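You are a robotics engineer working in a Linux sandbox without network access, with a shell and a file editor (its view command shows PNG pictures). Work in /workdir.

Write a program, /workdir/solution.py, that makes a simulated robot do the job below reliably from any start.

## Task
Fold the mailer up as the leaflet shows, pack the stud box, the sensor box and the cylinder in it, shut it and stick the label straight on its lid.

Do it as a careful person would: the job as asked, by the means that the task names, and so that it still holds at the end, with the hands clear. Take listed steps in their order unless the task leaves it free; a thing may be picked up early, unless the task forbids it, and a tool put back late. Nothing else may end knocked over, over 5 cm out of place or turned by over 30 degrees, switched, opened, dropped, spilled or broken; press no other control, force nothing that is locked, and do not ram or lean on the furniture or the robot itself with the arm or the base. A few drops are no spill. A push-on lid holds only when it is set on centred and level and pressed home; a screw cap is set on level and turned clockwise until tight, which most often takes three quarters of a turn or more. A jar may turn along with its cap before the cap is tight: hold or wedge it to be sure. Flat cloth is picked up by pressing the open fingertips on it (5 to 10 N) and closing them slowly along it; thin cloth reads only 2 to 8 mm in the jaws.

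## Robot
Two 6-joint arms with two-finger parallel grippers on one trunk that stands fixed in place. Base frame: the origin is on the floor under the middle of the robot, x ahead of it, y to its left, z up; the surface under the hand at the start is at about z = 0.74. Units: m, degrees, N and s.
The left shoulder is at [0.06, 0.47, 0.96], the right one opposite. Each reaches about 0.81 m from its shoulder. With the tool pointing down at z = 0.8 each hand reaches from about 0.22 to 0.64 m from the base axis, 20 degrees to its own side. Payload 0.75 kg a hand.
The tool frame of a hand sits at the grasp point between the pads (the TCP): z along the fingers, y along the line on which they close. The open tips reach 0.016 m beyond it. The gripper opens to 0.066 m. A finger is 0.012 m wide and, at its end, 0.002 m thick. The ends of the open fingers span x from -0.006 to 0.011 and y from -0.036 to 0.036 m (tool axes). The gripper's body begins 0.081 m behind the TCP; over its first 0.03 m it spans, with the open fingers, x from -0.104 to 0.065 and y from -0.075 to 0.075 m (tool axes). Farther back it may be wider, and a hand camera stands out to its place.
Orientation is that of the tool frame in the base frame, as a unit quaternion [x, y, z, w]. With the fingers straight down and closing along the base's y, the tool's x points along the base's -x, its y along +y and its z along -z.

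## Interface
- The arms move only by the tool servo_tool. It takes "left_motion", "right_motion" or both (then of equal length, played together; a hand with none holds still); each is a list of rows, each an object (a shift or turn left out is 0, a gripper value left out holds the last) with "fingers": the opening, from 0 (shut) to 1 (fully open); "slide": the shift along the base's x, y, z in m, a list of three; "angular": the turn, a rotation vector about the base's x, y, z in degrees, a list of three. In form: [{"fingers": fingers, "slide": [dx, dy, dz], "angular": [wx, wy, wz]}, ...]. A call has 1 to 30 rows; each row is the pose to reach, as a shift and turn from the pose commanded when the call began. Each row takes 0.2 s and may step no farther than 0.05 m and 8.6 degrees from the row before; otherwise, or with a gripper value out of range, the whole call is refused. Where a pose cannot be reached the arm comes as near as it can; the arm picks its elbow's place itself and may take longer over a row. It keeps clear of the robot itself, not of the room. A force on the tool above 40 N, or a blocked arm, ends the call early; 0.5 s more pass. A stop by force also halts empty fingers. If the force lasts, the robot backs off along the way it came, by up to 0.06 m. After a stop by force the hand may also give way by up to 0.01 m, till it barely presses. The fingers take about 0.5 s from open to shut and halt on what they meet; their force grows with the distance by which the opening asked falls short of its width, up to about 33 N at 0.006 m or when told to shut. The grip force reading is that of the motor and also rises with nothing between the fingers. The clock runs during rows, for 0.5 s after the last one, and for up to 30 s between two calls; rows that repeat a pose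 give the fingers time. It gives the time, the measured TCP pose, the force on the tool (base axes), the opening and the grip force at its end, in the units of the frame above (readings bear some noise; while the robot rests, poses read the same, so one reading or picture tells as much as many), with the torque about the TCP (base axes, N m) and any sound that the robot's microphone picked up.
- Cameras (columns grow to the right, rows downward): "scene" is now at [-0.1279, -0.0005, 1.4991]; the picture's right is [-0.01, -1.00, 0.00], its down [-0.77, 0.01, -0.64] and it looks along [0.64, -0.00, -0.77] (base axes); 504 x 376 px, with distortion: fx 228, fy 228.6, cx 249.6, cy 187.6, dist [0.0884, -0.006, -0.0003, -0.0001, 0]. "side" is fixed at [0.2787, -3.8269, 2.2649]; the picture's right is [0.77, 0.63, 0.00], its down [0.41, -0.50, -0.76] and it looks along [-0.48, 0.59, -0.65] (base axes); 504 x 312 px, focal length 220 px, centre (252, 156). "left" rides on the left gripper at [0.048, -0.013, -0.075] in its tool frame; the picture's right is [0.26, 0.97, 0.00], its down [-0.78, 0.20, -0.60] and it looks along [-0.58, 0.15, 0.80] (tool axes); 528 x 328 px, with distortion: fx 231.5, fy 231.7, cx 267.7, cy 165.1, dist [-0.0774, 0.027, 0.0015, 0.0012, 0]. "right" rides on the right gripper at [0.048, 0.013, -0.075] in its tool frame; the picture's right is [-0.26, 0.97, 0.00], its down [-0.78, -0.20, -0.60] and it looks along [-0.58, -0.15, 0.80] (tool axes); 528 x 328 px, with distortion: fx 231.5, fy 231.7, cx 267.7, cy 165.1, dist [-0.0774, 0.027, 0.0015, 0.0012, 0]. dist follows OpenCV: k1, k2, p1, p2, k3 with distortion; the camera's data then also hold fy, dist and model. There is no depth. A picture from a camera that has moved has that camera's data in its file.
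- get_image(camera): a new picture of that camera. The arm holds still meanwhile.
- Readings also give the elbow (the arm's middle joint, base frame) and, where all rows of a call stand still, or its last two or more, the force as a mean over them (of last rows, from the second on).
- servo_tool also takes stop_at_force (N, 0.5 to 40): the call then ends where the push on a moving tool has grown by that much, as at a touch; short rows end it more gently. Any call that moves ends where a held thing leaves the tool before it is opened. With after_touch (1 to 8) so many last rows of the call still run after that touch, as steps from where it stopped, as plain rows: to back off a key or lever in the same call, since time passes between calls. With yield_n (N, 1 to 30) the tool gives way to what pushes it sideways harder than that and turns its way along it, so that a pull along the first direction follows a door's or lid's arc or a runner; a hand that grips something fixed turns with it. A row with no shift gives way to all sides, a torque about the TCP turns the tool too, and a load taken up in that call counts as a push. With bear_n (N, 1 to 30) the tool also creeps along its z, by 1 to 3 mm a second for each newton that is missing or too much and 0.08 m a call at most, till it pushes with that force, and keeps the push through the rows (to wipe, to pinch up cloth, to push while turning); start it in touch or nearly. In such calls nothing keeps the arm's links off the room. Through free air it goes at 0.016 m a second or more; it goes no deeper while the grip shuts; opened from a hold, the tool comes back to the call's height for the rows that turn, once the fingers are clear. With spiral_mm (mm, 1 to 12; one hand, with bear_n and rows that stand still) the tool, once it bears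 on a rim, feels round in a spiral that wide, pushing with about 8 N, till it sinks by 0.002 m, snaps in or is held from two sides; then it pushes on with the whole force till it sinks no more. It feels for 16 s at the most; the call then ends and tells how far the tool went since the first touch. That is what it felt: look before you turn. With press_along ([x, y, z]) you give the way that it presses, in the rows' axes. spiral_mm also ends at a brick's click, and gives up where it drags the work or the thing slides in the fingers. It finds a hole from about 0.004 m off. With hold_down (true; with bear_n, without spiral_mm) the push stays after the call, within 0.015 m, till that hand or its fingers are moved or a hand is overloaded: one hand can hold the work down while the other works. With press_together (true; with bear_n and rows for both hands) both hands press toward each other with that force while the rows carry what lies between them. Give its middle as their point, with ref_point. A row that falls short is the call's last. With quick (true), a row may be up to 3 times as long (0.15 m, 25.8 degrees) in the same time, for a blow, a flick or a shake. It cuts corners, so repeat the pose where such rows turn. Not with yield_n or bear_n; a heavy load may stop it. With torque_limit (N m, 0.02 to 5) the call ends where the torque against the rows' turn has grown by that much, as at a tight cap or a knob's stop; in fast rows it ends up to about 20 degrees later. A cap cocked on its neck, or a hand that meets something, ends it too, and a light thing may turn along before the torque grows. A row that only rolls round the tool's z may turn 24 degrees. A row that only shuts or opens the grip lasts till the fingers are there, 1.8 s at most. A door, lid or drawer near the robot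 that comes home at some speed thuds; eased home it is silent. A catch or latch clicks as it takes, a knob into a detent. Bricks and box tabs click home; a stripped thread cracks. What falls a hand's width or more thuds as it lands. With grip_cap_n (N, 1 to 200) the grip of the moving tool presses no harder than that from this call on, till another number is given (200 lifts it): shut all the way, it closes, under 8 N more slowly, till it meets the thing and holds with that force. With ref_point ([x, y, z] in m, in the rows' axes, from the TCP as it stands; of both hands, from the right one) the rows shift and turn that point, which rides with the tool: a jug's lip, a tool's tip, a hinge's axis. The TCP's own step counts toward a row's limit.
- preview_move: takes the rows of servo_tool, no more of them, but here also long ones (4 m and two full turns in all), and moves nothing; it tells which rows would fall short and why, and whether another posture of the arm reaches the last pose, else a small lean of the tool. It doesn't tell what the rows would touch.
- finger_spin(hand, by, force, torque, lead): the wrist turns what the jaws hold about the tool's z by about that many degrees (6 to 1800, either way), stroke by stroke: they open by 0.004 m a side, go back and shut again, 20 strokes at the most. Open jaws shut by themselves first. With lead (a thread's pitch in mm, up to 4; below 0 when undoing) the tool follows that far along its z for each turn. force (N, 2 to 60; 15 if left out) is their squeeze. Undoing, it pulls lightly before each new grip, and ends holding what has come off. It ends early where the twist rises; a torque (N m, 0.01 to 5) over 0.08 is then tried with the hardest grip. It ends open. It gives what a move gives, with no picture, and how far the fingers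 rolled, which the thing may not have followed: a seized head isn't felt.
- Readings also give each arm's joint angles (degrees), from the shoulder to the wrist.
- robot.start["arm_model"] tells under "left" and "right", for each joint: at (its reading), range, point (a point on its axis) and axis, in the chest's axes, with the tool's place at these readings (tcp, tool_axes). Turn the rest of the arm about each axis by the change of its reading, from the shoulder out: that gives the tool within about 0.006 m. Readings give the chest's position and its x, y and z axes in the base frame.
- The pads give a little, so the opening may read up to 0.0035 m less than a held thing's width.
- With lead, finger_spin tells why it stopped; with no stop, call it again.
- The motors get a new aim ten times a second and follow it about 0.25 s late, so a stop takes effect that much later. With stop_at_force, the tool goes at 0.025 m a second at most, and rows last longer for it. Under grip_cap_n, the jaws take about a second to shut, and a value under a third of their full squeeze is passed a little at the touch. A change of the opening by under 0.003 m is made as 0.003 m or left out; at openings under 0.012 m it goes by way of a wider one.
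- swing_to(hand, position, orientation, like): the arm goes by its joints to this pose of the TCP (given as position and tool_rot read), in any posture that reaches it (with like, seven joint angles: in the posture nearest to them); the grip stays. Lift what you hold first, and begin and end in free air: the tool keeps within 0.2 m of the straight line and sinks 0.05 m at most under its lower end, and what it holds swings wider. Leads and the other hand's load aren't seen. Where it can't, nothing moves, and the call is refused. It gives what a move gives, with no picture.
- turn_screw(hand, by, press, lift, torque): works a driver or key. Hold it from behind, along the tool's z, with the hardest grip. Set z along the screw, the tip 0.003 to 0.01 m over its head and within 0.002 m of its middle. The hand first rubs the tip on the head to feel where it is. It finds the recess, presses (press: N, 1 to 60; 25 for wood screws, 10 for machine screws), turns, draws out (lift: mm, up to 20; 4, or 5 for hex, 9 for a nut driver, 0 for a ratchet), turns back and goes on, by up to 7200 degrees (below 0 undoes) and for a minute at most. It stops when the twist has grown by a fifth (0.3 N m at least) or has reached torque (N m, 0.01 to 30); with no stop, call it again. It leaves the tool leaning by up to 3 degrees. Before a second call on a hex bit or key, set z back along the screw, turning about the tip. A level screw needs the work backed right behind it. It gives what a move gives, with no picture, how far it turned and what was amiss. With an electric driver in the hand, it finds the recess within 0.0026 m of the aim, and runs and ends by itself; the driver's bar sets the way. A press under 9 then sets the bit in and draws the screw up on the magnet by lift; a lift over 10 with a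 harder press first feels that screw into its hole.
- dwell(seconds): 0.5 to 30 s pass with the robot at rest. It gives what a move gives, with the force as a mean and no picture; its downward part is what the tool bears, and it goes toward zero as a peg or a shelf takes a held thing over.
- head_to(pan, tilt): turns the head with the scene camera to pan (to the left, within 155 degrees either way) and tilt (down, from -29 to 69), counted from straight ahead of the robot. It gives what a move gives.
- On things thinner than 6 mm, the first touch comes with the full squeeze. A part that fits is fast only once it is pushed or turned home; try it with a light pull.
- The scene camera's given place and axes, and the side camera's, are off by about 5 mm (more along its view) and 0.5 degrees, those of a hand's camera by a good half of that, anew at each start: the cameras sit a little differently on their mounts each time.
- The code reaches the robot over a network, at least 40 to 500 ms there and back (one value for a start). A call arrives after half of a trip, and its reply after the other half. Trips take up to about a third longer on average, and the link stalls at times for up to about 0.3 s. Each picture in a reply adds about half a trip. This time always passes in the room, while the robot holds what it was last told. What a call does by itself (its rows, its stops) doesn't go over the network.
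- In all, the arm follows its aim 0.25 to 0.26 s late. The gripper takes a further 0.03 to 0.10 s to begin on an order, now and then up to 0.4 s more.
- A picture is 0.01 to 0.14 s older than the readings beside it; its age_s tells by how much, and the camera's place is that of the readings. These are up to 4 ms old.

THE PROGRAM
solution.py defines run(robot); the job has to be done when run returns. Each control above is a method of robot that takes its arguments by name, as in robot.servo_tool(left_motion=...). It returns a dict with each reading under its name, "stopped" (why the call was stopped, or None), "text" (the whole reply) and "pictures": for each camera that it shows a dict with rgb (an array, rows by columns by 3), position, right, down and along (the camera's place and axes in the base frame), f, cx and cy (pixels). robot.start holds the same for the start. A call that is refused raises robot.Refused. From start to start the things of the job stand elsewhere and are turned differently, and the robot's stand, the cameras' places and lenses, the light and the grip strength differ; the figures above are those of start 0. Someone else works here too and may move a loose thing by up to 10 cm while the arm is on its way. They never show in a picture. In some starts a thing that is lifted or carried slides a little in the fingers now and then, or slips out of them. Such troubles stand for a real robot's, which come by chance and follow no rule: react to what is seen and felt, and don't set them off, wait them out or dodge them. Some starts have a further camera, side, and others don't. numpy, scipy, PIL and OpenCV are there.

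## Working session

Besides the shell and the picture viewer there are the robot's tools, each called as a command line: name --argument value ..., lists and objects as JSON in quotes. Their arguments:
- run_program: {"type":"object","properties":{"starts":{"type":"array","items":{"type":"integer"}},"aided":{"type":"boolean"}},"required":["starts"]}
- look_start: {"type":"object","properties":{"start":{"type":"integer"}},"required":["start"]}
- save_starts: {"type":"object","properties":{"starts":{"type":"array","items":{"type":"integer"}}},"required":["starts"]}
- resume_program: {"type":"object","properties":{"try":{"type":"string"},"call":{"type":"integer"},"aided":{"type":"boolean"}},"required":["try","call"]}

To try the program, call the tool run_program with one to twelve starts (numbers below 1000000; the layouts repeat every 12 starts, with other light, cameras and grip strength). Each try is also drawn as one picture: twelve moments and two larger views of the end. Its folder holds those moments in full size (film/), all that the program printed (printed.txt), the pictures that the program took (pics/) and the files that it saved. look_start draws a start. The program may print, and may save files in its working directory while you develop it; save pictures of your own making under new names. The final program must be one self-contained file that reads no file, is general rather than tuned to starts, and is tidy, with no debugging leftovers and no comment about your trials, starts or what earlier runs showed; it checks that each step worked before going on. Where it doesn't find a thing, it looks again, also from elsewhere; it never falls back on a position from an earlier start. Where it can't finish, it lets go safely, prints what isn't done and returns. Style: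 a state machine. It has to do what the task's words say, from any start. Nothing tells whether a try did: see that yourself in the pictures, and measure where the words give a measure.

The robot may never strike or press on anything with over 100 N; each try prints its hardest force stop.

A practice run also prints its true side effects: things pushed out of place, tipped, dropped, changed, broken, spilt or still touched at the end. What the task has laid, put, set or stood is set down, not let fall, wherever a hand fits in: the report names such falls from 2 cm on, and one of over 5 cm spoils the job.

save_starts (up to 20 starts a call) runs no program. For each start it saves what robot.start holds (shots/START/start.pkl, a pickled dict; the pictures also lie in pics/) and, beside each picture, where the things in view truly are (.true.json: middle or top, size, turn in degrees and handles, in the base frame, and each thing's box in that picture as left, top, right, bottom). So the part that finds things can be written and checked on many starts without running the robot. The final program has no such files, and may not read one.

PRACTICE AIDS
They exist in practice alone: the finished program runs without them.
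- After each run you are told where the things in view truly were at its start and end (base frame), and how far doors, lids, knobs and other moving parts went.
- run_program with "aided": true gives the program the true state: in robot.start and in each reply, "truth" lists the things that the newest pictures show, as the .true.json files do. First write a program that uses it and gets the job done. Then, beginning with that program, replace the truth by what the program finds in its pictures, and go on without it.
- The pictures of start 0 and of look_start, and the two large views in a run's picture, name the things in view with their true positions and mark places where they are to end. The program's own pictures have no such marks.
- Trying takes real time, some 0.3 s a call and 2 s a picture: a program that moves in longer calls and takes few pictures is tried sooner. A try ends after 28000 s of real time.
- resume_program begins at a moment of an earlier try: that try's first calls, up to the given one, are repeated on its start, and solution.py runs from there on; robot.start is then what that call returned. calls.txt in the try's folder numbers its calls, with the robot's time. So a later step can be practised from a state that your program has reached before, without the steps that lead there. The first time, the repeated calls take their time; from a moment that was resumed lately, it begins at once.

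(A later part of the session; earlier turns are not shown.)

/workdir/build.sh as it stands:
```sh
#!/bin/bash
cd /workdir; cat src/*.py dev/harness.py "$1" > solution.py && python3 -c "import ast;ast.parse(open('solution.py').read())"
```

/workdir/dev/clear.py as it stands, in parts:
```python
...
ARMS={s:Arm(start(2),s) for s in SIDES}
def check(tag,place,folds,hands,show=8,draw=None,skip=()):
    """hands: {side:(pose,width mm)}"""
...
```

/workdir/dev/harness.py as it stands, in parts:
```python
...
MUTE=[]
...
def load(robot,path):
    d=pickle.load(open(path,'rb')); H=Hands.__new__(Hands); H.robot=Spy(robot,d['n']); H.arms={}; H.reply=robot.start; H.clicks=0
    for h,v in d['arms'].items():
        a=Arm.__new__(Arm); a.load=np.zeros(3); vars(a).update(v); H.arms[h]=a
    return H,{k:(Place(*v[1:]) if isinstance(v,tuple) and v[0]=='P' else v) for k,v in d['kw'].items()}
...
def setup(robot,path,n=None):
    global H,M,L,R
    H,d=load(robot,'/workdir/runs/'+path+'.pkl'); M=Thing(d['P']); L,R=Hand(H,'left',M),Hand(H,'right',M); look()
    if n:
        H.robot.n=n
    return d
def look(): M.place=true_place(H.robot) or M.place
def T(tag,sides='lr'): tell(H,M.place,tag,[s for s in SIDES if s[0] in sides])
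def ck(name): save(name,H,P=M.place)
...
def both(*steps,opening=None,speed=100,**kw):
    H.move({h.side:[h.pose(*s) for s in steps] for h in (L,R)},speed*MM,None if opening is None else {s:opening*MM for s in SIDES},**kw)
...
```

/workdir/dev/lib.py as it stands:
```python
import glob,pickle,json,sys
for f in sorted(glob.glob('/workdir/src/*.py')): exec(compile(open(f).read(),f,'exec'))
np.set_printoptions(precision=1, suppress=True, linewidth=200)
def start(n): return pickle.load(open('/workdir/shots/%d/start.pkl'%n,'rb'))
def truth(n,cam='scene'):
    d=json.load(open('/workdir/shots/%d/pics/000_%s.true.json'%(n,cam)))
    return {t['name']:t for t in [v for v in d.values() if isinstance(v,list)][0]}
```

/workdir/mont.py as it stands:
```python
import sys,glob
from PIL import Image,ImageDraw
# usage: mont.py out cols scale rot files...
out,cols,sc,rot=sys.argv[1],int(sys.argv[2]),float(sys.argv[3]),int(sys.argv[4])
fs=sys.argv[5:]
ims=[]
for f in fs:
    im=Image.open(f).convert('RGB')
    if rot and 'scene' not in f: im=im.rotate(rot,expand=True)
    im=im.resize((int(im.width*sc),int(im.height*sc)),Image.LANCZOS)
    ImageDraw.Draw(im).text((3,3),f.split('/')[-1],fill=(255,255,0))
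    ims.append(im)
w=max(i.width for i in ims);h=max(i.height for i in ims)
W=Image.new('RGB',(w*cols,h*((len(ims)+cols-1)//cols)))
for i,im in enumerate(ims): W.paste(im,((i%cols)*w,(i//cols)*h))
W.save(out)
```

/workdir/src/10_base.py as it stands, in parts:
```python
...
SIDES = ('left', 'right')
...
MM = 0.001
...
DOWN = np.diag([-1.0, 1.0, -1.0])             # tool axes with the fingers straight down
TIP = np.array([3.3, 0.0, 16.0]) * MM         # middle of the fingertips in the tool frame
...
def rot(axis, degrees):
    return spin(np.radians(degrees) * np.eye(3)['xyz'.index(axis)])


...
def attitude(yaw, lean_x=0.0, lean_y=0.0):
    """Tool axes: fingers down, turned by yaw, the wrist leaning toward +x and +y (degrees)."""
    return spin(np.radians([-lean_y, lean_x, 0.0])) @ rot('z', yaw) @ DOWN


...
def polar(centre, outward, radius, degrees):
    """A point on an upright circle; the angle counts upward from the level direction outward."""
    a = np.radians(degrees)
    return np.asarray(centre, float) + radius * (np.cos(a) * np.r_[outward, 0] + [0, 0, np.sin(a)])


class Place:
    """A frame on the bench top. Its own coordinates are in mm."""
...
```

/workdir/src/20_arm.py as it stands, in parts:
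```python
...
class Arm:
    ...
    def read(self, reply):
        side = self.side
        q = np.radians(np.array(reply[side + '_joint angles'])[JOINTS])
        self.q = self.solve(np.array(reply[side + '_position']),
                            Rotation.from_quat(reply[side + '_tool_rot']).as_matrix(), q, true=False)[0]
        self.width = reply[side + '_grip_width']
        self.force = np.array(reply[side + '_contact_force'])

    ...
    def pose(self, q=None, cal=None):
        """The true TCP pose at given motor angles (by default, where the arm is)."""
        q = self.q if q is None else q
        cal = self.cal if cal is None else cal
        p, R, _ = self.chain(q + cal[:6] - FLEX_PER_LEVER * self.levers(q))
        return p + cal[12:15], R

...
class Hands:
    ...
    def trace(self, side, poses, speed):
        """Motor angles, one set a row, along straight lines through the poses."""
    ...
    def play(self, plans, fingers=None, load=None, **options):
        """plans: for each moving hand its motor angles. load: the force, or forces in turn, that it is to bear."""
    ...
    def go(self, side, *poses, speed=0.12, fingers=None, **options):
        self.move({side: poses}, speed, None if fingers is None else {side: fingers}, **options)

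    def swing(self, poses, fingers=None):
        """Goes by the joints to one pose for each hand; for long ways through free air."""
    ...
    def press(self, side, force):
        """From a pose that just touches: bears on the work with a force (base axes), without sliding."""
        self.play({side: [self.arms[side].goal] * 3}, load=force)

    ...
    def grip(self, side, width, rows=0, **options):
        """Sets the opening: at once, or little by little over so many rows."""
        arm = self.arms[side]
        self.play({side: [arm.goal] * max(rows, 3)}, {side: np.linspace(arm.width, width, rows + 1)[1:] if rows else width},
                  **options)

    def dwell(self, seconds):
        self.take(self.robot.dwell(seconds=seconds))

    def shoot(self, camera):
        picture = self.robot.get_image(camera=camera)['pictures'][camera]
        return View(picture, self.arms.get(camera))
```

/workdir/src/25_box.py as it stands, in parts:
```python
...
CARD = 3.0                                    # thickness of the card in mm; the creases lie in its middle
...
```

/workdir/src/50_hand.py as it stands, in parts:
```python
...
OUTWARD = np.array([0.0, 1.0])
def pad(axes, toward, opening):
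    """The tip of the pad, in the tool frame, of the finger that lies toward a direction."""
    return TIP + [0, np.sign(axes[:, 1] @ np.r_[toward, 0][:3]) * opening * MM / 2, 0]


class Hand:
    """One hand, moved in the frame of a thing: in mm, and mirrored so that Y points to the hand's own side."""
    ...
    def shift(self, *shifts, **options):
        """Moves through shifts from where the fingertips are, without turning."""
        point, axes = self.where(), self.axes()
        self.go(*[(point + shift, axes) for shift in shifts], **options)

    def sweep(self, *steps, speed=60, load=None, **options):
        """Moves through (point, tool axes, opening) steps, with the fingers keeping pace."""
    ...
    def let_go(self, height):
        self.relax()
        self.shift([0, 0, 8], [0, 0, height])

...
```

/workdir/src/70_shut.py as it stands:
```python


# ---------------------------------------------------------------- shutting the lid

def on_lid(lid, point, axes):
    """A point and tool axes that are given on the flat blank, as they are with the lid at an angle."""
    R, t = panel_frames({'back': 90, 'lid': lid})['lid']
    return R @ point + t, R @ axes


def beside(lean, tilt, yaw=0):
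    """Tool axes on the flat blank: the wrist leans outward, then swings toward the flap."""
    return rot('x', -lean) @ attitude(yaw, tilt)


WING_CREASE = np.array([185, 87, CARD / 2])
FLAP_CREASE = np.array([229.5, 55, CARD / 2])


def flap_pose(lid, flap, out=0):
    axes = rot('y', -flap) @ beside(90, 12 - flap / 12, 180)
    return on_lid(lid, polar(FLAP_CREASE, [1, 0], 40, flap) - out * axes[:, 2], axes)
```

resume_program --try "058_start2" --call 273 --aided true

```text
start 2: the program ran to its end; ended at 709 s after 62 calls; force stops 0; side effects: none; picture: runs/062_start2/film.png
truly, at the start (base frame, m): mailer middle [0.291, 0.009, 0.741], turned -95.0 degrees; stud box middle [0.233, 0.347, 0.749], turned -79.0 degrees; mailer inside top [0.295, 0.008, 0.743], turned -95.0 degrees; sensor box middle [0.373, 0.317, 0.748], turned -90.0 degrees; cylinder middle [0.52, 0.319, 0.748], turned 50.0 degrees; label middle [0.449, -0.286, 0.815], turned -99.0 degrees; mailer back wall middle [0.379, 0.0, 0.741], turned to -0.0 degrees (shut 90.0, open 0.0); mailer right outer wall middle [0.279, -0.121, 0.741], turned to -0.0 degrees (shut 90.0, open 0.0); mailer front wall middle [0.204, 0.017, 0.741], turned to 0.0 degrees (shut 90.0, open 0.0); mailer right back ear middle [0.366, -0.119, 0.741], turned to 0.0 degrees (shut 90.0, open 0.0); mailer right wall top middle [0.276, -0.155, 0.741], turned to 0.0 degrees (shut 90.0, open 0.0); mailer right inner wall middle [0.272, -0.189, 0.741], turned to 0.0 degrees (shut 90.0, open 0.0); mailer left outer wall middle [0.303, 0.138, 0.741], turned to -0.0 degrees (shut 90.0, open 0.0); mailer lid middle [0.465, -0.008, 0.741], turned to -0.0 degrees (shut 90.0, open 0.0); mailer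 left back ear middle [0.389, 0.12, 0.741], turned to 0.0 degrees (shut 90.0, open 0.0); mailer left front ear middle [0.216, 0.136, 0.741], turned to -0.0 degrees (shut 90.0, open 0.0)
truly, at the end (base frame, m): mailer middle [0.362, 0.066, 0.741], turned -90.0 degrees; stud box middle [0.366, 0.071, 0.752], turned -1.0 degrees; mailer inside top [0.366, 0.066, 0.743], turned -90.0 degrees; sensor box middle [0.366, 0.125, 0.751], turned -1.0 degrees; cylinder middle [0.365, 0.015, 0.751], turned 0.0 degrees; label middle [0.449, -0.286, 0.815], turned -99.0 degrees; mailer left lid wing middle [0.463, 0.176, 0.838], turned to -1.4 degrees (shut 90.0, open 0.0); mailer right wall top middle [0.361, -0.029, 0.805], turned to 86.1 degrees (shut 90.0, open 0.0); mailer right lid wing middle [0.465, -0.044, 0.834], turned to -12.9 degrees (shut 90.0, open 0.0); mailer right outer wall middle [0.361, -0.032, 0.773], turned to 89.6 degrees (shut 90.0, open 0.0); mailer right inner wall middle [0.361, -0.025, 0.774], turned to 93.3 degrees (shut 90.0, open 0.0); mailer tuck flap middle [0.496, 0.066, 0.898], turned to 71.9 degrees (shut 90.0, open 0.0); mailer left wall top middle [0.362, 0.162, 0.805], turned to 83.7 degrees (shut 90.0, open 0.0); mailer lid middle [0.462, 0.066, 0.838], turned to -51.9 degrees (shut 90.0, open 0.0); mailer left back ear middle [0.394, 0.161, 0.772], turned to 89.5 degrees (shut 90.0, open 0.0); mailer left outer wall middle [0.362, 0.165, 0.773], turned to 89.6 degrees (shut 90.0, open 0.0)
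truly, parts that move: mailer back wall turns from 90 (shut) to 0 (open) degrees: -0 at the start, -0 to 89.7 on the way, 89.6 at the end; mailer right outer wall turns from 90 (shut) to 0 (open) degrees: -0 at the start, -0 to 89.6 on the way, 89.6 at the end; mailer front wall turns from 90 (shut) to 0 (open) degrees: 0 at the start, 0 to 90.2 on the way, 90.2 at the end; mailer right back ear turns from 90 (shut) to 0 (open) degrees: 0 at the start, 0 to 0 on the way, 0 at the end; mailer right wall top turns from 90 (shut) to 0 (open) degrees: 0 at the start, 0 to 86.2 on the way, 86.1 at the end; mailer right inner wall turns from 90 (shut) to 0 (open) degrees: 0 at the start, 0 to 93.3 on the way, 93.3 at the end; mailer left outer wall turns from 90 (shut) to 0 (open) degrees: -0 at the start, -0 to 89.7 on the way, 89.6 at the end; mailer lid turns from 90 (shut) to 0 (open) degrees: -0 at the start, -54.3 to -0 on the way, -51.9 at the end
278 moved m(4,-4,1,a1,t0) Rw=-13 lid=-52 | l(4,91,130)e(4,-4,10)f(-1,0,-3)w30 r(4,-169,129)e(1,-1,-1)f(2,3,-2)w66
285 grip stud box m(0,0,1,a0,t0) Rw=-13 lid=-52 | l(-128,283,8)e(-2,-0,-1)f(3,-1,8)w51
12.4
289 down m(2,-3,1,a0,t0) lid=-52 | l(5,-6,15)e(1,-2,6)f(-0,0,8)w50
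291 off m(2,-3,1,a0,t0) lid=-52 | l(5,-5,94)e(1,-1,-1)f(-1,-0,-3)w57
(array([ 7.9, -3.1, 12. ]), 0.0, 0)
300 grip sensor box m(2,-3,1,a0,t0) Rw=-13 | l(10,249,5)e(-3,-1,-1)f(0,0,3)w39
12.1
307 down m(2,-3,1,a0,t0) lid=-52 | l(5,52,15)e(1,0,2)f(1,-1,2)w39
309 off m(1,-3,1,a0,t0) lid=-52 | l(3,31,95)e(-1,-1,0)f(-0,1,-2)w47
(array([ 7. , 55.9, 11. ]), 1.0, 0)
317 grip cylinder m(1,-3,1,a0,t0) Rw=-13 lid=-52 | l(159,250,5)e(-2,-1,-1)f(-1,1,5)w32
12.9
320 down m(1,-3,1,a0,t0) Rw=-13 lid=-52 | l(5,-56,14)e(1,0,2)f(1,1,7)w32
322 off m(1,-3,1,a0,t0) Rw=-13 lid=-52 | l(5,-38,95)e(1,-1,-0)f(4,-6,-1)w39
(array([  6. , -55.1,  11. ]), 1.0, 0)
325 packed m(0,0,1,a0,t0) Rw=-13 | l(-2,222,132)e(-1,-1,2)f(4,-3,-0)w39 r(-2,-162,137)e(2,-1,7)f(0,1,-0)w66
checkpoint packed at call 325
327 at flap m(0,0,1,a0,t0) Rw=-13 lid=-52 | l(170,56,162)e(-1,1,1)f(-6,2,3)w60
328 pinch m(0,0,1,a0,t0) Rw=-13 lid=-50 | l(171,55,161)e(-0,0,0)f(-4,2,1)w2
329 flap 50 m(0,0,1,a0,t0) Rw=-13 lid=-50 tuck flap=48 | l(141,55,176)e(-0,-0,1)f(5,-1,-2)w2
330 flap 100 m(-4,2,2,a-3,t0) Rw=-13 lid=-50 tuck flap=100 | l(109,53,160)e(-2,-2,-0)f(1,-1,3)w2
331 flap 138 m(-4,8,1,a-6,t0) Lw=-12 Rw=-13 lid=-49 tuck flap=136 | l(99,53,138)e(-2,-2,1)f(-5,-0,4)w2
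334 free m(-3,3,1,a-1,t0) Rw=-13 lid=-52 tuck flap=72 | l(122,144,179)e(2,-1,-1)f(5,-2,-4)w30
335 free m(-3,3,1,a-1,t0) Rw=-13 lid=-52 tuck flap=72 | l(122,144,179)e(2,-1,-1)f(5,-2,-4)w30
checkpoint flap at call 335
```

```bash
cd /workdir
cat > dev/e23.py <<'EOF'
def run(robot):
    setup(robot,'062_start2/ck_flap'); MUTE.extend('B F Li Lo Lt Lfe Lbe Rbe Rfe Ri Ro Rt'.split()); lid=-50
    def wing(w,r=20,lean=None): return on_lid(lid,polar(WING_CREASE,OUTWARD,r,w),beside(90-w if lean is None else lean,12))
    L.go((flap_pose(lid,75,160)))
    H.swing({h.side:h.pose(*wing(20,130,65)) for h in (L,R)},{s:.06 for s in SIDES}); T('ready')
    both(wing(10,70,65),wing(20,22,65)); T('astride')
    H.play({s:[H[s].goal]*5 for s in SIDES},{s:np.linspace(.05,0,5) for s in SIDES}); T('pinch')
    both(wing(40),wing(60),wing(82)); T('bent'); both(wing(60),wing(45)); both(wing(45),opening=40); both(wing(45,100)); T('free'); H.shoot('scene'); look(); ck('wings1')
    def side(y,n): return on_lid(lid,[180,y,n],beside(86,20))
    both(side(165,15),side(140,2),opening=56); T('beside')
    for y,n in((110,8),(85,12),(55,14)):
        both(side(y,n),speed=60); T('in %d'%y)
    H.shoot('scene')
    H.play({h.side:H.trace(h.side,[h.pose(*side(55,4))],.01) for h in (L,R)},{s:np.linspace(.05,0,6) for s in SIDES}); T('squeezed')
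    both(side(55,12),opening=56,speed=30); T('open'); both(side(150,12)); T('free'); H.shoot('scene'); T('free'); ck('wings2')
EOF
./build.sh dev/e23.py
```

```text
(no output)
```

resume_program --try "062_start2" --call 335 --aided true

```text
start 2: the program ran to its end; ended at 754 s after 18 calls; force stops 0; side effects: none; picture: runs/063_start2/film.png
truly, at the start (base frame, m): mailer middle [0.291, 0.009, 0.741], turned -95.0 degrees; stud box middle [0.233, 0.347, 0.749], turned -79.0 degrees; mailer inside top [0.295, 0.008, 0.743], turned -95.0 degrees; sensor box middle [0.373, 0.317, 0.748], turned -90.0 degrees; cylinder middle [0.52, 0.319, 0.748], turned 50.0 degrees; label middle [0.449, -0.286, 0.815], turned -99.0 degrees; mailer back wall middle [0.379, 0.0, 0.741], turned to -0.0 degrees (shut 90.0, open 0.0); mailer right outer wall middle [0.279, -0.121, 0.741], turned to -0.0 degrees (shut 90.0, open 0.0); mailer front wall middle [0.204, 0.017, 0.741], turned to 0.0 degrees (shut 90.0, open 0.0); mailer right back ear middle [0.366, -0.119, 0.741], turned to 0.0 degrees (shut 90.0, open 0.0); mailer right wall top middle [0.276, -0.155, 0.741], turned to 0.0 degrees (shut 90.0, open 0.0); mailer right inner wall middle [0.272, -0.189, 0.741], turned to 0.0 degrees (shut 90.0, open 0.0); mailer left outer wall middle [0.303, 0.138, 0.741], turned to -0.0 degrees (shut 90.0, open 0.0); mailer lid middle [0.465, -0.008, 0.741], turned to -0.0 degrees (shut 90.0, open 0.0); mailer left back ear middle [0.389, 0.12, 0.741], turned to 0.0 degrees (shut 90.0, open 0.0); mailer left front ear middle [0.216, 0.136, 0.741], turned to -0.0 degrees (shut 90.0, open 0.0)
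truly, at the end (base frame, m): mailer middle [0.363, 0.072, 0.741], turned -89.0 degrees; stud box middle [0.365, 0.074, 0.752], turned 0.0 degrees; mailer inside top [0.367, 0.072, 0.743], turned -89.0 degrees; sensor box middle [0.363, 0.127, 0.751], turned 1.0 degrees; cylinder middle [0.369, 0.018, 0.751], turned 0.0 degrees; label middle [0.449, -0.286, 0.815], turned -99.0 degrees; mailer right lid wing middle [0.457, -0.027, 0.851], turned to 54.4 degrees (shut 90.0, open 0.0); mailer left lid wing middle [0.453, 0.172, 0.852], turned to 58.8 degrees (shut 90.0, open 0.0); mailer right wall top middle [0.365, -0.023, 0.805], turned to 85.8 degrees (shut 90.0, open 0.0); mailer left wall top middle [0.362, 0.167, 0.805], turned to 83.7 degrees (shut 90.0, open 0.0); mailer right outer wall middle [0.365, -0.027, 0.773], turned to 89.6 degrees (shut 90.0, open 0.0); mailer left outer wall middle [0.361, 0.17, 0.773], turned to 89.6 degrees (shut 90.0, open 0.0); mailer right inner wall middle [0.365, -0.02, 0.774], turned to 93.5 degrees (shut 90.0, open 0.0); mailer left inner wall middle [0.362, 0.163, 0.774], turned to 95.6 degrees (shut 90.0, open 0.0); mailer lid middle [0.466, 0.073, 0.835], turned to -54.7 degrees (shut 90.0, open 0.0); mailer tuck flap middle [0.504, 0.074, 0.893], turned to 71.4 degrees (shut 90.0, open 0.0)
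truly, parts that move: mailer back wall turns from 90 (shut) to 0 (open) degrees: -0 at the start, -0 to 89.9 on the way, 89 at the end; mailer right outer wall turns from 90 (shut) to 0 (open) degrees: -0 at the start, -0 to 89.6 on the way, 89.6 at the end; mailer front wall turns from 90 (shut) to 0 (open) degrees: 0 at the start, 0 to 90.2 on the way, 90.2 at the end; mailer right back ear turns from 90 (shut) to 0 (open) degrees: 0 at the start, 0 to 0 on the way, 0 at the end; mailer right wall top turns from 90 (shut) to 0 (open) degrees: 0 at the start, 0 to 86.2 on the way, 85.8 at the end; mailer right inner wall turns from 90 (shut) to 0 (open) degrees: 0 at the start, 0 to 93.5 on the way, 93.5 at the end; mailer left outer wall turns from 90 (shut) to 0 (open) degrees: -0 at the start, -0 to 89.7 on the way, 89.6 at the end; mailer lid turns from 90 (shut) to 0 (open) degrees: -0 at the start, -57.2 to -0 on the way, -54.7 at the end
337 ready m(0,0,1,a0,t0) Rw=-13 | l(77,209,140)e(-1,-1,-1)f(4,0,-2)w60 r(80,-210,139)e(1,-1,-1)f(2,0,1)w60
338 astride m(0,1,1,a0,t0) Rw=-12 lid=-51 tuck flap=72 | l(99,107,112)e(-3,-1,-1)f(-5,2,2)w60 r(101,-110,111)e(-1,-2,-1)f(-4,-3,2)w60
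339 pinch m(-3,5,1,a1,t0) Lw=23 Rw=18 lid=-51 tuck flap=72 | l(101,107,111)e(-0,-1,-1)f(-3,2,2)w2 r(103,-108,111)e(1,-1,-1)f(-3,-4,2)w4
340 bent m(-3,4,2,a1,t0) Lw=81 Rw=82 lid=-51 tuck flap=72 | l(95,93,121)e(1,3,-1)f(-1,6,-1)w2 r(94,-88,127)e(0,2,5)f(-2,-4,3)w2
343 free m(-4,4,1,a1,t0) Lw=42 Rw=41 tuck flap=72 | l(62,155,160)e(1,-2,-1)f(5,-2,-3)w40 r(63,-158,161)e(2,0,0)f(3,3,-2)w40
checkpoint wings1 at call 344
345 beside m(0,0,1,a0,t0) Lw=42 Rw=41 lid=-52 | l(102,140,104)e(-1,-0,0)f(-4,2,2)w56 r(103,-141,101)e(0,-1,-3)f(-5,-3,2)w56
346 in 110 m(0,0,1,a0,t0) Lw=62 Rw=64 lid=-50 tuck flap=72 | l(97,111,106)e(-1,1,-2)f(-1,1,-2)w56 r(100,-112,106)e(1,-2,-2)f(-6,-4,3)w56
347 in 85 m(0,0,1,a0,t0) Lw=100 Rw=101 lid=-51 tuck flap=72 | l(96,86,110)e(-0,1,-2)f(1,2,-3)w56 r(98,-88,109)e(2,-3,-3)f(-6,-5,3)w56
348 in 55 m(1,-0,1,a1,t0) Lw=133 Rw=136 lid=-50 tuck flap=72 | l(94,56,113)e(-1,1,-0)f(-5,3,2)w56 r(96,-56,111)e(2,-1,-2)f(-6,-5,3)w56
350 squeezed m(5,-0,6,a0,t5) Lw=101 Rw=126 lid=-50 tuck flap=71 | l(102,52,114)e(0,-3,9)f(-8,1,10)w51 r(102,-52,111)e(1,3,6)f(-5,1,5)w45
351 open m(5,-0,1,a0,t0) Lw=68 Rw=109 lid=-57 tuck flap=71 | l(95,54,110)e(-1,-1,-1)f(5,-1,-3)w56 r(96,-56,110)e(-0,-1,-1)f(5,2,-2)w56
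352 free m(5,-0,1,a0,t0) Lw=59 Rw=54 lid=-55 | l(95,150,109)e(-1,0,-2)f(4,-1,-4)w56 r(96,-151,108)e(0,-1,-3)f(6,3,-4)w56
353 free m(5,-0,1,a0,t0) Lw=59 Rw=54 lid=-55 | l(95,150,109)e(-1,0,-2)f(4,-1,-4)w56 r(96,-151,108)e(0,-1,-3)f(6,3,-4)w56
checkpoint wings2 at call 353
```

```bash
cd /workdir && cat >> dev/harness.py <<'EOF'
def sweep2(*steps,speed=60,n=2):
    plans={s:[] for s in SIDES}; W={s:[H[s].width] for s in SIDES}; first={s:H[s].goal for s in SIDES}
    for p,A,w in steps:
        rows={h.side:H.trace(h.side,[h.pose(p,A)],speed*MM) for h in (L,R)}; k=max(n,*map(len,rows.values()))
        for s,r in rows.items():
            plans[s]+=[H[s].goal+(r[-1]-H[s].goal)*(i+1)/k for i in range(k)]; H[s].goal=r[-1]; W[s]+=list(np.linspace(W[s][-1],w*MM,k+1)[1:])
    for s in SIDES: H[s].goal=first[s]
    H.play(plans,{s:w[1:] for s,w in W.items()})
EOF
cat > dev/e24.py <<'EOF'
def run(robot):
    setup(robot,'063_start2/ck_wings1'); MUTE.extend('B F Li Lo Lt Lfe Lbe Rbe Rfe Ri Ro Rt'.split()); lid=-51
    def side(y,n): return on_lid(lid,[180,y,n],beside(88,20))
    def at(w,r=38):
        _,y,n=polar(WING_CREASE,OUTWARD,r,w); n=max(n+1,4); return (*side(y,(n-3)/2),n+3)
    both(side(165,15),side(140,10),opening=32); T('beside')
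    for ws in((45,60,90),(110,130),(145,160)):
        sweep2(*[at(w) for w in ws]); T('in %d'%ws[-1])
    sweep2((*side(48,3),0)); T('squeezed')
    sweep2(at(150),at(120),at(90),(*side(130,20),45),speed=100); T('free'); H.shoot('scene'); T('free'); ck('wings2')
EOF
./build.sh dev/e24.py
```

```text
(no output)
```

resume_program --try "063_start2" --call 344 --aided true

```text
start 2: the program ran to its end; ended at 754 s after 7 calls; force stops 0; side effects: none; picture: runs/064_start2/film.png
truly, at the start (base frame, m): mailer middle [0.291, 0.009, 0.741], turned -95.0 degrees; stud box middle [0.233, 0.347, 0.749], turned -79.0 degrees; mailer inside top [0.295, 0.008, 0.743], turned -95.0 degrees; sensor box middle [0.373, 0.317, 0.748], turned -90.0 degrees; cylinder middle [0.52, 0.319, 0.748], turned 50.0 degrees; label middle [0.449, -0.286, 0.815], turned -99.0 degrees; mailer back wall middle [0.379, 0.0, 0.741], turned to -0.0 degrees (shut 90.0, open 0.0); mailer right outer wall middle [0.279, -0.121, 0.741], turned to -0.0 degrees (shut 90.0, open 0.0); mailer front wall middle [0.204, 0.017, 0.741], turned to 0.0 degrees (shut 90.0, open 0.0); mailer right back ear middle [0.366, -0.119, 0.741], turned to 0.0 degrees (shut 90.0, open 0.0); mailer right wall top middle [0.276, -0.155, 0.741], turned to 0.0 degrees (shut 90.0, open 0.0); mailer right inner wall middle [0.272, -0.189, 0.741], turned to 0.0 degrees (shut 90.0, open 0.0); mailer left outer wall middle [0.303, 0.138, 0.741], turned to -0.0 degrees (shut 90.0, open 0.0); mailer lid middle [0.465, -0.008, 0.741], turned to -0.0 degrees (shut 90.0, open 0.0); mailer left back ear middle [0.389, 0.12, 0.741], turned to 0.0 degrees (shut 90.0, open 0.0); mailer left front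 ear middle [0.216, 0.136, 0.741], turned to -0.0 degrees (shut 90.0, open 0.0)
truly, at the end (base frame, m): mailer middle [0.36, 0.069, 0.741], turned -87.0 degrees; stud box middle [0.362, 0.072, 0.752], turned 2.0 degrees; mailer inside top [0.364, 0.07, 0.743], turned -87.0 degrees; sensor box middle [0.358, 0.125, 0.751], turned 3.0 degrees; cylinder middle [0.367, 0.016, 0.751], turned 1.0 degrees; label middle [0.449, -0.286, 0.815], turned -99.0 degrees; mailer right lid wing middle [0.452, -0.012, 0.856], turned to 94.4 degrees (shut 90.0, open 0.0); mailer left lid wing middle [0.445, 0.159, 0.856], turned to 93.2 degrees (shut 90.0, open 0.0); mailer right wall top middle [0.364, -0.026, 0.805], turned to 85.9 degrees (shut 90.0, open 0.0); mailer left wall top middle [0.356, 0.165, 0.805], turned to 83.7 degrees (shut 90.0, open 0.0); mailer right outer wall middle [0.364, -0.029, 0.773], turned to 89.6 degrees (shut 90.0, open 0.0); mailer right inner wall middle [0.364, -0.022, 0.774], turned to 93.4 degrees (shut 90.0, open 0.0); mailer left outer wall middle [0.356, 0.168, 0.773], turned to 89.6 degrees (shut 90.0, open 0.0); mailer lid middle [0.462, 0.074, 0.836], turned to -53.8 degrees (shut 90.0, open 0.0); mailer left inner wall middle [0.356, 0.161, 0.774], turned to 95.6 degrees (shut 90.0, open 0.0); mailer tuck flap middle [0.498, 0.075, 0.895], turned to 71.3 degrees (shut 90.0, open 0.0)
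truly, parts that move: mailer back wall turns from 90 (shut) to 0 (open) degrees: -0 at the start, -0 to 90 on the way, 88.5 at the end; mailer right outer wall turns from 90 (shut) to 0 (open) degrees: -0 at the start, -0 to 89.6 on the way, 89.6 at the end; mailer front wall turns from 90 (shut) to 0 (open) degrees: 0 at the start, 0 to 90.2 on the way, 90.2 at the end; mailer right back ear turns from 90 (shut) to 0 (open) degrees: 0 at the start, 0 to 0 on the way, 0 at the end; mailer right wall top turns from 90 (shut) to 0 (open) degrees: 0 at the start, 0 to 86.1 on the way, 85.9 at the end; mailer right inner wall turns from 90 (shut) to 0 (open) degrees: 0 at the start, 0 to 93.4 on the way, 93.4 at the end; mailer left outer wall turns from 90 (shut) to 0 (open) degrees: -0 at the start, -0 to 89.6 on the way, 89.6 at the end; mailer lid turns from 90 (shut) to 0 (open) degrees: -0 at the start, -54.6 to -0 on the way, -53.8 at the end
345 beside m(0,0,1,a0,t0) Lw=42 Rw=41 lid=-52 | l(97,140,109)e(-1,-0,-0)f(-5,1,2)w32 r(97,-140,107)e(-1,0,-2)f(-5,-2,2)w32
346 in 90 m(0,0,1,a1,t0) Lw=95 Rw=96 lid=-48 tuck flap=72 | l(91,88,113)e(-1,1,-3)f(-3,3,-1)w44 r(94,-90,114)e(1,-3,-2)f(-4,-6,2)w44
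347 in 130 m(1,-0,1,a1,t0) Lw=132 Rw=135 lid=-52 tuck flap=72 | l(95,64,112)e(-0,1,-0)f(-5,3,1)w35 r(98,-65,110)e(2,-3,-2)f(-5,-5,3)w35
348 in 160 m(1,-2,1,a0,t0) Lw=155 Rw=162 lid=-55 tuck flap=71 | l(102,53,106)e(1,2,-1)f(-5,3,3)w20 r(101,-53,104)e(1,-1,-2)f(-5,-5,2)w17
349 squeezed m(2,-3,2,a1,t0) Lw=172 Rw=172 lid=-52 tuck flap=71 | l(106,52,102)e(3,4,-1)f(-7,9,4)w8 r(105,-51,102)e(3,-3,-2)f(-8,-10,4)w8
350 free m(2,-3,1,a2,t0) Lw=93 Rw=94 lid=-54 | l(91,131,114)e(-1,1,-3)f(5,-1,-3)w44 r(92,-130,114)e(1,-0,-3)f(6,3,-2)w44
351 free m(2,-3,1,a2,t0) Lw=93 Rw=94 lid=-54 | l(91,131,114)e(-1,1,-3)f(5,-1,-3)w44 r(92,-130,114)e(1,-0,-3)f(6,3,-2)w44
checkpoint wings2 at call 351
```

```bash
cd /workdir
cat >> src/70_shut.py <<'EOF'


def wedge(lid, flap, depth, out=0, tilt=22):
    """Fingers astride the edge between lid and flap, from the side; they hold the flap at the given angle."""
    axes, half = rot('y', 90 - flap / 2) @ beside(90, tilt), np.radians(90 - flap / 2)
    point = polar([229.5, 62, CARD / 2], [1, 0], depth, 90 + flap / 2) - out * axes[:, 2]
    return (*on_lid(lid, point, axes), min(2 * (depth + 5) * np.tan(half) + CARD / np.cos(half), 66))
EOF
cat > dev/c6.py <<'EOF'
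exec(open('/workdir/dev/clear.py').read())
class Thing: pass
M=Thing(); M.place=Place(.36,.07,0)
Hs={s:Hand(ARMS,s,M) for s in SIDES}
box={'back':90,'front':90,'left wing':93,'right wing':93}
for s in SIDES: box.update({s+' '+k:90 for k in('outer','top','inner','front ear','back ear')})
D=[]
for lid,f,h in ((-52,72,12),(-20,90,18),(20,116,24),(50,116,24),(63,116,24)):
    p,A,w=wedge(lid,f,h); print(w)
    check('lid%d'%lid,M.place,{**box,'lid':lid,'flap':f},{'left':(Hs['left'].pose(p,A),w)},draw=D if lid in(-52,63) else None)
cv2.imwrite('/tmp/c.png',np.vstack(D))
EOF
python3 dev/c6.py
```

```text
51.900890146132134
lid-52 | L q=[15, 64, 65, 91, 98, -23], f+tip/lid 0, f+tip/Lwing 6, f+/lid 3, f+/Lwing 5, f-tip/flap 0, f-/flap 3
50.24264068711928
lid-20 | L q=[17, 44, 88, 81, 86, -65], f+tip/lid 0, f+tip/Lwing 6, f+/lid 3, f+/Lwing 4, f-tip/flap 0, f-/flap 3
39.77995762082728
lid20 | L q=[23, 25, 119, 91, 62, -127], f+tip/lid 0, f+tip/Lwing 5, f+/lid 2, f+/Lwing 4, f-tip/flap 0, f-tip/Lwing 5, f-/flap 2, f-/Lwing 4
39.77995762082728
lid50 | L UNREACH q=[29, 24, 134, 116, 58, -178], f+tip/lid 0, f+tip/Lwing 5, f+/lid 2, f+/Lwing 4, f-tip/flap 0, f-tip/Lwing 5, f-/flap 2, f-/Lwing 4
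39.77995762082728
lid63 | L q=[31, 28, 138, 129, 62, 159], f+tip/lid 0, f+tip/Lwing 5, f+/lid 2, f+/Lwing 4, f-tip/flap 0, f-tip/Lwing 5, f-/flap 2, f-/Lwing 4
```

```bash
cd /workdir && sed -i 's/@ beside(90, tilt), np/@ beside(90, tilt, 180), np/' src/70_shut.py && python3 dev/c6.py && cat > dev/e25.py <<'EOF'
def run(robot):
    setup(robot,'064_start2/ck_wings2'); MUTE.extend('Li Lo Lt Lfe Lbe Rbe Rfe Ri Ro Rt'.split())
    R.shift([0,60,20]); R.swing([0,220,150],attitude(-60,0,25),0); L.shift([0,70,30])
    p,A,w=wedge(-54,72,12,90); L.swing(p,A,66); L.go(wedge(-54,72,12)[:2]); T('astride','l')
    for st in ([(-52,75,14),(-35,85,17),(-20,95,19)],[(0,108,22),(20,116,24)],[(35,116,24),(50,116,24)],[(57,116,24),(64,116,24)]):
        L.sweep(*[wedge(*s) for s in st],speed=100); T('lid %d'%st[-1][0],'l')
    H.shoot('scene'); H.shoot('right'); ck('tucked')
    p,A,w=wedge(64,116,24); at=pad(A,[1,0,.5],w); pt=p+A@(at-TIP)/MM
    L.sweep((pt-A[:,1]*np.sign(at[1])*30,A,60)); T('open','l')
    def top(lid,opening,turn):
        axes=rot('y',turn)@beside(70,0,180)
        return on_lid(lid,np.array([195+opening/2*np.sin(np.radians(turn)),62,-1-opening/2*np.cos(np.radians(turn))]),axes)
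    R.go(([0,60,150],attitude(-90,0,25))); 
    for l in (64,72,80,86,90):
        R.go((on_lid(l,[205,25,-1],DOWN)[0],attitude(-90,0,25)),speed=50); T('push %d'%l)
        if l==64: L.go((p-A[:,2]*100+[-10,0,15],A))
    R.press([0,0,-10]); T('pressed','r'); R.let_go(60); T('off','r'); H.dwell(5); H.shoot('scene'); T('later','r'); ck('shut')
EOF
./build.sh dev/e25.py
```

```text
51.900890146132134
lid-52 | L q=[15, 63, 68, 91, 98, 156], f+tip/flap 0, f+/flap 1, f-tip/lid 0, f-tip/Lwing 4, f-/lid 1, f-/Lwing 2
50.24264068711928
lid-20 | L q=[17, 43, 90, 81, 86, 114], f+tip/flap 0, f+/flap 1, f-tip/lid 0, f-tip/Lwing 5, f-/lid 1, f-/Lwing 1
39.77995762082728
lid20 | L q=[23, 26, 119, 91, 62, 51], f+tip/flap 0, f+tip/Lwing 4, f+/flap 1, f+/Lwing 4, f-tip/lid 0, f-tip/Lwing 4, f-/lid 0, f-/Lwing 2
39.77995762082728
lid50 | L q=[28, 25, 134, 116, 58, 1], f+tip/flap 0, f+tip/Lwing 4, f+/flap 1, f+/Lwing 4, f-tip/lid 0, f-tip/Lwing 4, f-/lid 0, f-/Lwing 2
39.77995762082728
lid63 | L q=[31, 29, 137, 128, 63, -22], f+tip/flap 0, f+tip/Lwing 4, f+/front 7, f+/flap 1, f+/Louter 7, f+/Ltop 6, f+/Linner 8, f+/Lwing 4, f-tip/lid 0, f-tip/Lwing 4, f-/lid 0, f-/Lwing 2
```

resume_program --try "064_start2" --call 351 --aided true

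```text
start 2: the program ran to its end; ended at 812 s after 25 calls; force stops 0; side effects: none; picture: runs/065_start2/film.png
truly, at the start (base frame, m): mailer middle [0.291, 0.009, 0.741], turned -95.0 degrees; stud box middle [0.233, 0.347, 0.749], turned -79.0 degrees; mailer inside top [0.295, 0.008, 0.743], turned -95.0 degrees; sensor box middle [0.373, 0.317, 0.748], turned -90.0 degrees; cylinder middle [0.52, 0.319, 0.748], turned 50.0 degrees; label middle [0.449, -0.286, 0.815], turned -99.0 degrees; mailer back wall middle [0.379, 0.0, 0.741], turned to -0.0 degrees (shut 90.0, open 0.0); mailer right outer wall middle [0.279, -0.121, 0.741], turned to -0.0 degrees (shut 90.0, open 0.0); mailer front wall middle [0.204, 0.017, 0.741], turned to 0.0 degrees (shut 90.0, open 0.0); mailer right back ear middle [0.366, -0.119, 0.741], turned to 0.0 degrees (shut 90.0, open 0.0); mailer right wall top middle [0.276, -0.155, 0.741], turned to 0.0 degrees (shut 90.0, open 0.0); mailer right inner wall middle [0.272, -0.189, 0.741], turned to 0.0 degrees (shut 90.0, open 0.0); mailer left outer wall middle [0.303, 0.138, 0.741], turned to -0.0 degrees (shut 90.0, open 0.0); mailer lid middle [0.465, -0.008, 0.741], turned to -0.0 degrees (shut 90.0, open 0.0); mailer left back ear middle [0.389, 0.12, 0.741], turned to 0.0 degrees (shut 90.0, open 0.0); mailer left front ear middle [0.216, 0.136, 0.741], turned to -0.0 degrees (shut 90.0, open 0.0)
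truly, at the end (base frame, m): mailer middle [0.362, 0.071, 0.741], turned -89.0 degrees; stud box middle [0.364, 0.073, 0.752], turned 0.0 degrees; sensor box middle [0.362, 0.127, 0.751], turned 2.0 degrees; label middle [0.449, -0.286, 0.815], turned -99.0 degrees; mailer tuck flap middle [0.307, 0.069, 0.867], turned to 56.8 degrees (shut 90.0, open 0.0); mailer lid middle [0.376, 0.071, 0.84], turned to 49.0 degrees (shut 90.0, open 0.0); mailer right lid wing middle [0.362, -0.015, 0.822], turned to 94.1 degrees (shut 90.0, open 0.0); mailer right wall top middle [0.364, -0.025, 0.805], turned to 85.8 degrees (shut 90.0, open 0.0); mailer left lid wing middle [0.359, 0.156, 0.822], turned to 92.9 degrees (shut 90.0, open 0.0); mailer left wall top middle [0.36, 0.166, 0.805], turned to 83.7 degrees (shut 90.0, open 0.0); mailer front wall middle [0.306, 0.069, 0.773], turned to 90.8 degrees (shut 90.0, open 0.0); mailer right inner wall middle [0.364, -0.021, 0.774], turned to 93.5 degrees (shut 90.0, open 0.0); mailer right outer wall middle [0.364, -0.028, 0.773], turned to 89.6 degrees (shut 90.0, open 0.0); mailer back wall middle [0.418, 0.072, 0.773], turned to 91.0 degrees (shut 90.0, open 0.0); mailer left outer wall middle [0.36, 0.169, 0.773], turned to 89.6 degrees (shut 90.0, open 0.0); mailer left inner wall middle [0.361, 0.162, 0.774], turned to 95.6 degrees (shut 90.0, open 0.0)
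truly, parts that move: mailer back wall turns from 90 (shut) to 0 (open) degrees: -0 at the start, -0 to 91.2 on the way, 91 at the end; mailer right outer wall turns from 90 (shut) to 0 (open) degrees: -0 at the start, -0 to 89.6 on the way, 89.6 at the end; mailer front wall turns from 90 (shut) to 0 (open) degrees: 0 at the start, 0 to 91.2 on the way, 90.8 at the end; mailer right back ear turns from 90 (shut) to 0 (open) degrees: 0 at the start, 0 to 0 on the way, 0 at the end; mailer right wall top turns from 90 (shut) to 0 (open) degrees: 0 at the start, 0 to 85.9 on the way, 85.8 at the end; mailer right inner wall turns from 90 (shut) to 0 (open) degrees: 0 at the start, 0 to 93.5 on the way, 93.5 at the end; mailer left outer wall turns from 90 (shut) to 0 (open) degrees: -0 at the start, -0 to 89.6 on the way, 89.6 at the end; mailer lid turns from 90 (shut) to 0 (open) degrees: -0 at the start, -54.6 to 86.5 on the way, 49 at the end
357 astride m(0,0,1,a0,t0) B=89 Lw=93 Rw=94 lid=-54 tuck flap=71 | l(132,61,131)e(-2,-1,-2)f(6,-2,-3)w66
358 lid -20 m(0,0,1,a0,t0) B=91 Lw=93 Rw=94 lid=-20 tuck flap=90 | l(77,61,160)e(-0,-1,1)f(7,-0,-2)w49
359 lid 20 m(0,0,1,a0,t0) B=91 F=90 Lw=93 Rw=94 lid=19 tuck flap=114 | l(13,60,147)e(-1,-2,2)f(3,-0,-1)w40
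360 lid 50 m(0,0,1,a-1,t0) B=91 F=90 Lw=93 Rw=94 lid=48 tuck flap=114 | l(-23,60,114)e(-3,-2,2)f(-0,-0,5)w40
361 lid 64 m(2,-0,1,a-1,t0) B=91 F=90 Lw=93 Rw=94 lid=61 tuck flap=114 | l(-32,60,94)e(-2,-2,2)f(-0,1,4)w40
checkpoint tucked at call 363
364 open m(2,-0,1,a-1,t0) B=91 F=90 Lw=93 Rw=94 lid=60 tuck flap=99 | l(-37,61,89)e(1,-1,2)f(2,-0,2)w60
366 push 64 m(2,-0,1,a-1,t0) F=90 Lw=93 Rw=94 lid=64 tuck flap=92 | l(-40,61,87)e(-2,-1,0)f(0,-2,1)w60 r(-17,-27,104)e(2,-2,-0)f(-3,-6,4)w0
368 push 72 m(2,1,1,a-2,t0) B=91 F=90 Lw=93 Rw=94 lid=73 tuck flap=72 | l(-61,155,138)e(-2,0,-1)f(2,-2,-5)w60 r(-22,-25,93)e(2,-0,-0)f(-0,-1,3)w0
369 push 80 m(2,1,1,a-2,t0) B=91 F=90 Lw=93 Rw=94 lid=79 tuck flap=72 | l(-61,155,138)e(-2,0,-1)f(2,-2,-4)w60 r(-25,-25,83)e(2,-0,2)f(3,1,3)w0
370 push 86 m(2,1,1,a-2,t0) B=91 F=90 Lw=93 Rw=94 lid=84 tuck flap=64 | l(-61,155,138)e(-2,1,-1)f(2,-1,-4)w60 r(-26,-25,76)e(3,-0,4)f(2,0,5)w0
371 push 90 m(2,2,1,a-2,t0) B=91 F=91 Lw=93 Rw=94 lid=86 tuck flap=56 | l(-62,155,138)e(-2,1,-1)f(1,-1,-4)w60 r(-26,-25,74)e(3,1,7)f(1,-4,10)w0
372 pressed m(2,2,1,a-2,t0) B=91 F=91 Lw=93 Rw=94 lid=86 tuck flap=48 | r(-26,-24,73)e(3,1,6)f(-2,-3,14)w0
374 off m(2,2,1,a-2,t0) B=91 F=91 Lw=93 Rw=94 lid=51 tuck flap=57 | r(-23,-27,134)e(2,-2,-0)f(-1,-1,-3)w0
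376 later m(2,2,1,a-2,t0) B=91 F=91 Lw=93 Rw=94 lid=49 tuck flap=57 | r(-22,-26,138)e(3,-1,4)f(0,0,-2)w0
checkpoint shut at call 376
```

```bash
cd /workdir && ls runs/065_start2/pics | tail; python3 mont.py /tmp/m.png 2 1.2 0 $(ls runs/065_start2/pics/*.png | tail -3) ; python3 - <<'EOF'
import json,glob
for f in sorted(glob.glob('/workdir/shots/*/pics/*.true.json')):
    d=json.load(open(f))
    for t in [v for v in d.values() if isinstance(v,list)][0]:
        if 'tuck' in t['name']: print(f,t); raise SystemExit
EOF
```

```text
426_scene.json
426_scene.png
437_scene.json
437_scene.png
438_right.json
438_right.png
451_scene.json
451_scene.png
/workdir/shots/14/pics/000_left.true.json {'name': 'mailer tuck flap', 'centre': [0.547, -0.015, 0.741], 'handles': [[0.567, -0.017, 0.741]], 'moves': 'turns', 'axis': [-0.09, -1.0, 0.0], 'pivot': [0.519, -0.013, 0.741], 'now': -0.0, 'shut_open': [90.0, 0.0], 'box': [5, 83, 39, 95]}
```

View /tmp/m.png

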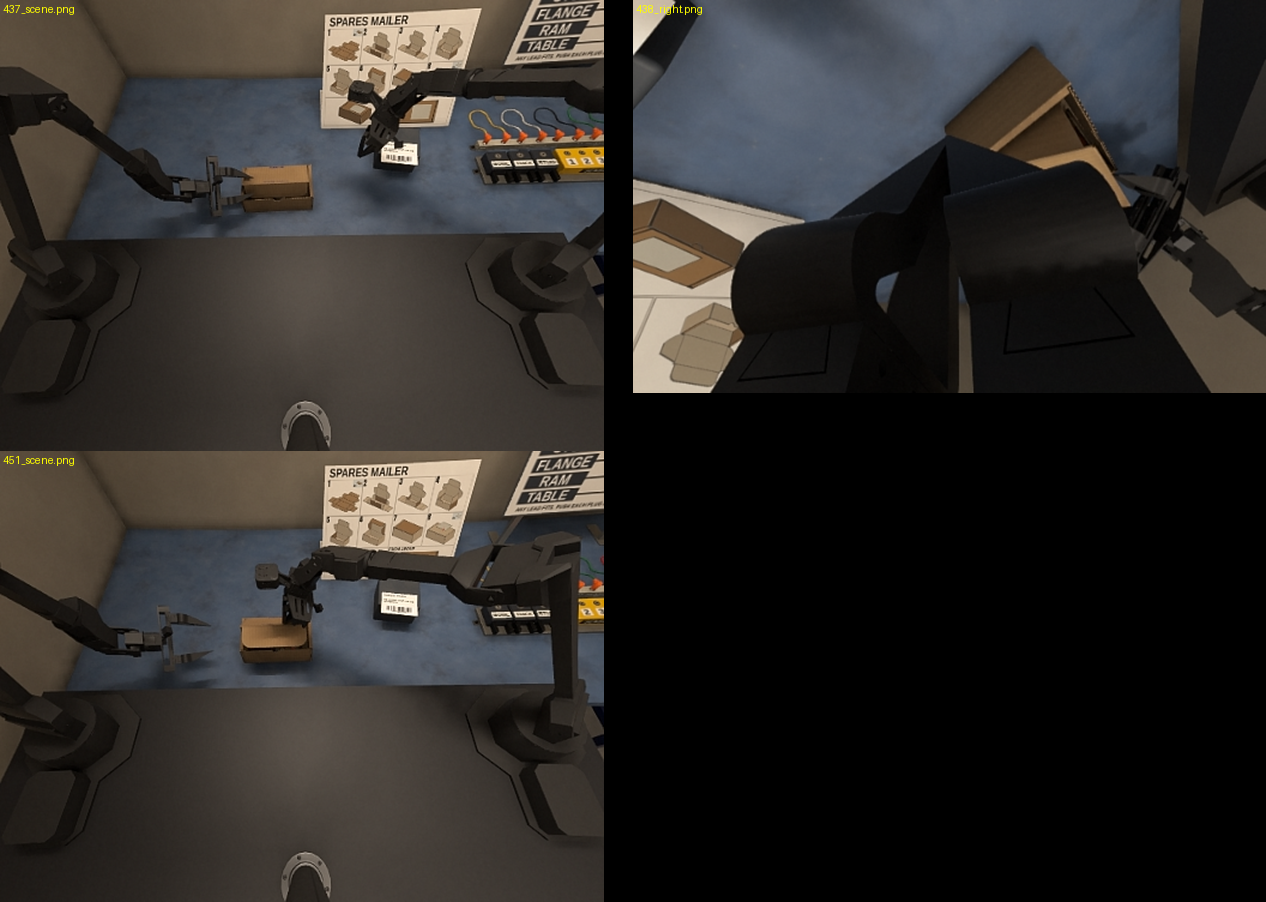

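```bash
cd /workdir && cat > dev/e25.py <<'EOF'
def run(robot):
    setup(robot,'064_start2/ck_wings2'); MUTE.extend('Li Lo Lt Lfe Lbe Rbe Rfe Ri Ro Rt'.split())
    R.shift([0,60,20]); R.swing([0,220,150],attitude(-60,0,25),0); L.shift([0,70,30])
    p,A,w=wedge(-54,72,12,90); L.swing(p,A,66); L.go(wedge(-54,72,12)[:2]); T('astride','l')
    for st in ([(-52,75,14),(-35,85,16),(-20,95,17),(0,108,17),(20,116,17),(35,116,17),(50,116,17)],[(60,116,17),(71,112,17)]):
        L.sweep(*[wedge(*s) for s in st],speed=100); T('lid %d'%st[-1][0],'l')
    R.go(([0,60,150],attitude(-90,0,25))); R.go((on_lid(70,[205,25,-1],DOWN)[0],attitude(-90,0,25)),speed=50); T('r on'); ck('tucked')
    p,A,w=wedge(71,112,17); L.grip(w+16); T('open'); L.go((p-A[:,2]*100+[-10,0,15],A)); T('l off')
    for l in (76,82,87,91):
        R.go((on_lid(l,[205,25,-1],DOWN)[0],attitude(-90,0,25)),speed=30); T('push %d'%l,'r')
    R.press([0,0,-10]); T('pressed','r'); R.let_go(60); T('off','r'); H.dwell(5); H.shoot('scene'); T('later','r'); ck('shut')
EOF
./build.sh dev/e25.py
```

```text
(no output)
```

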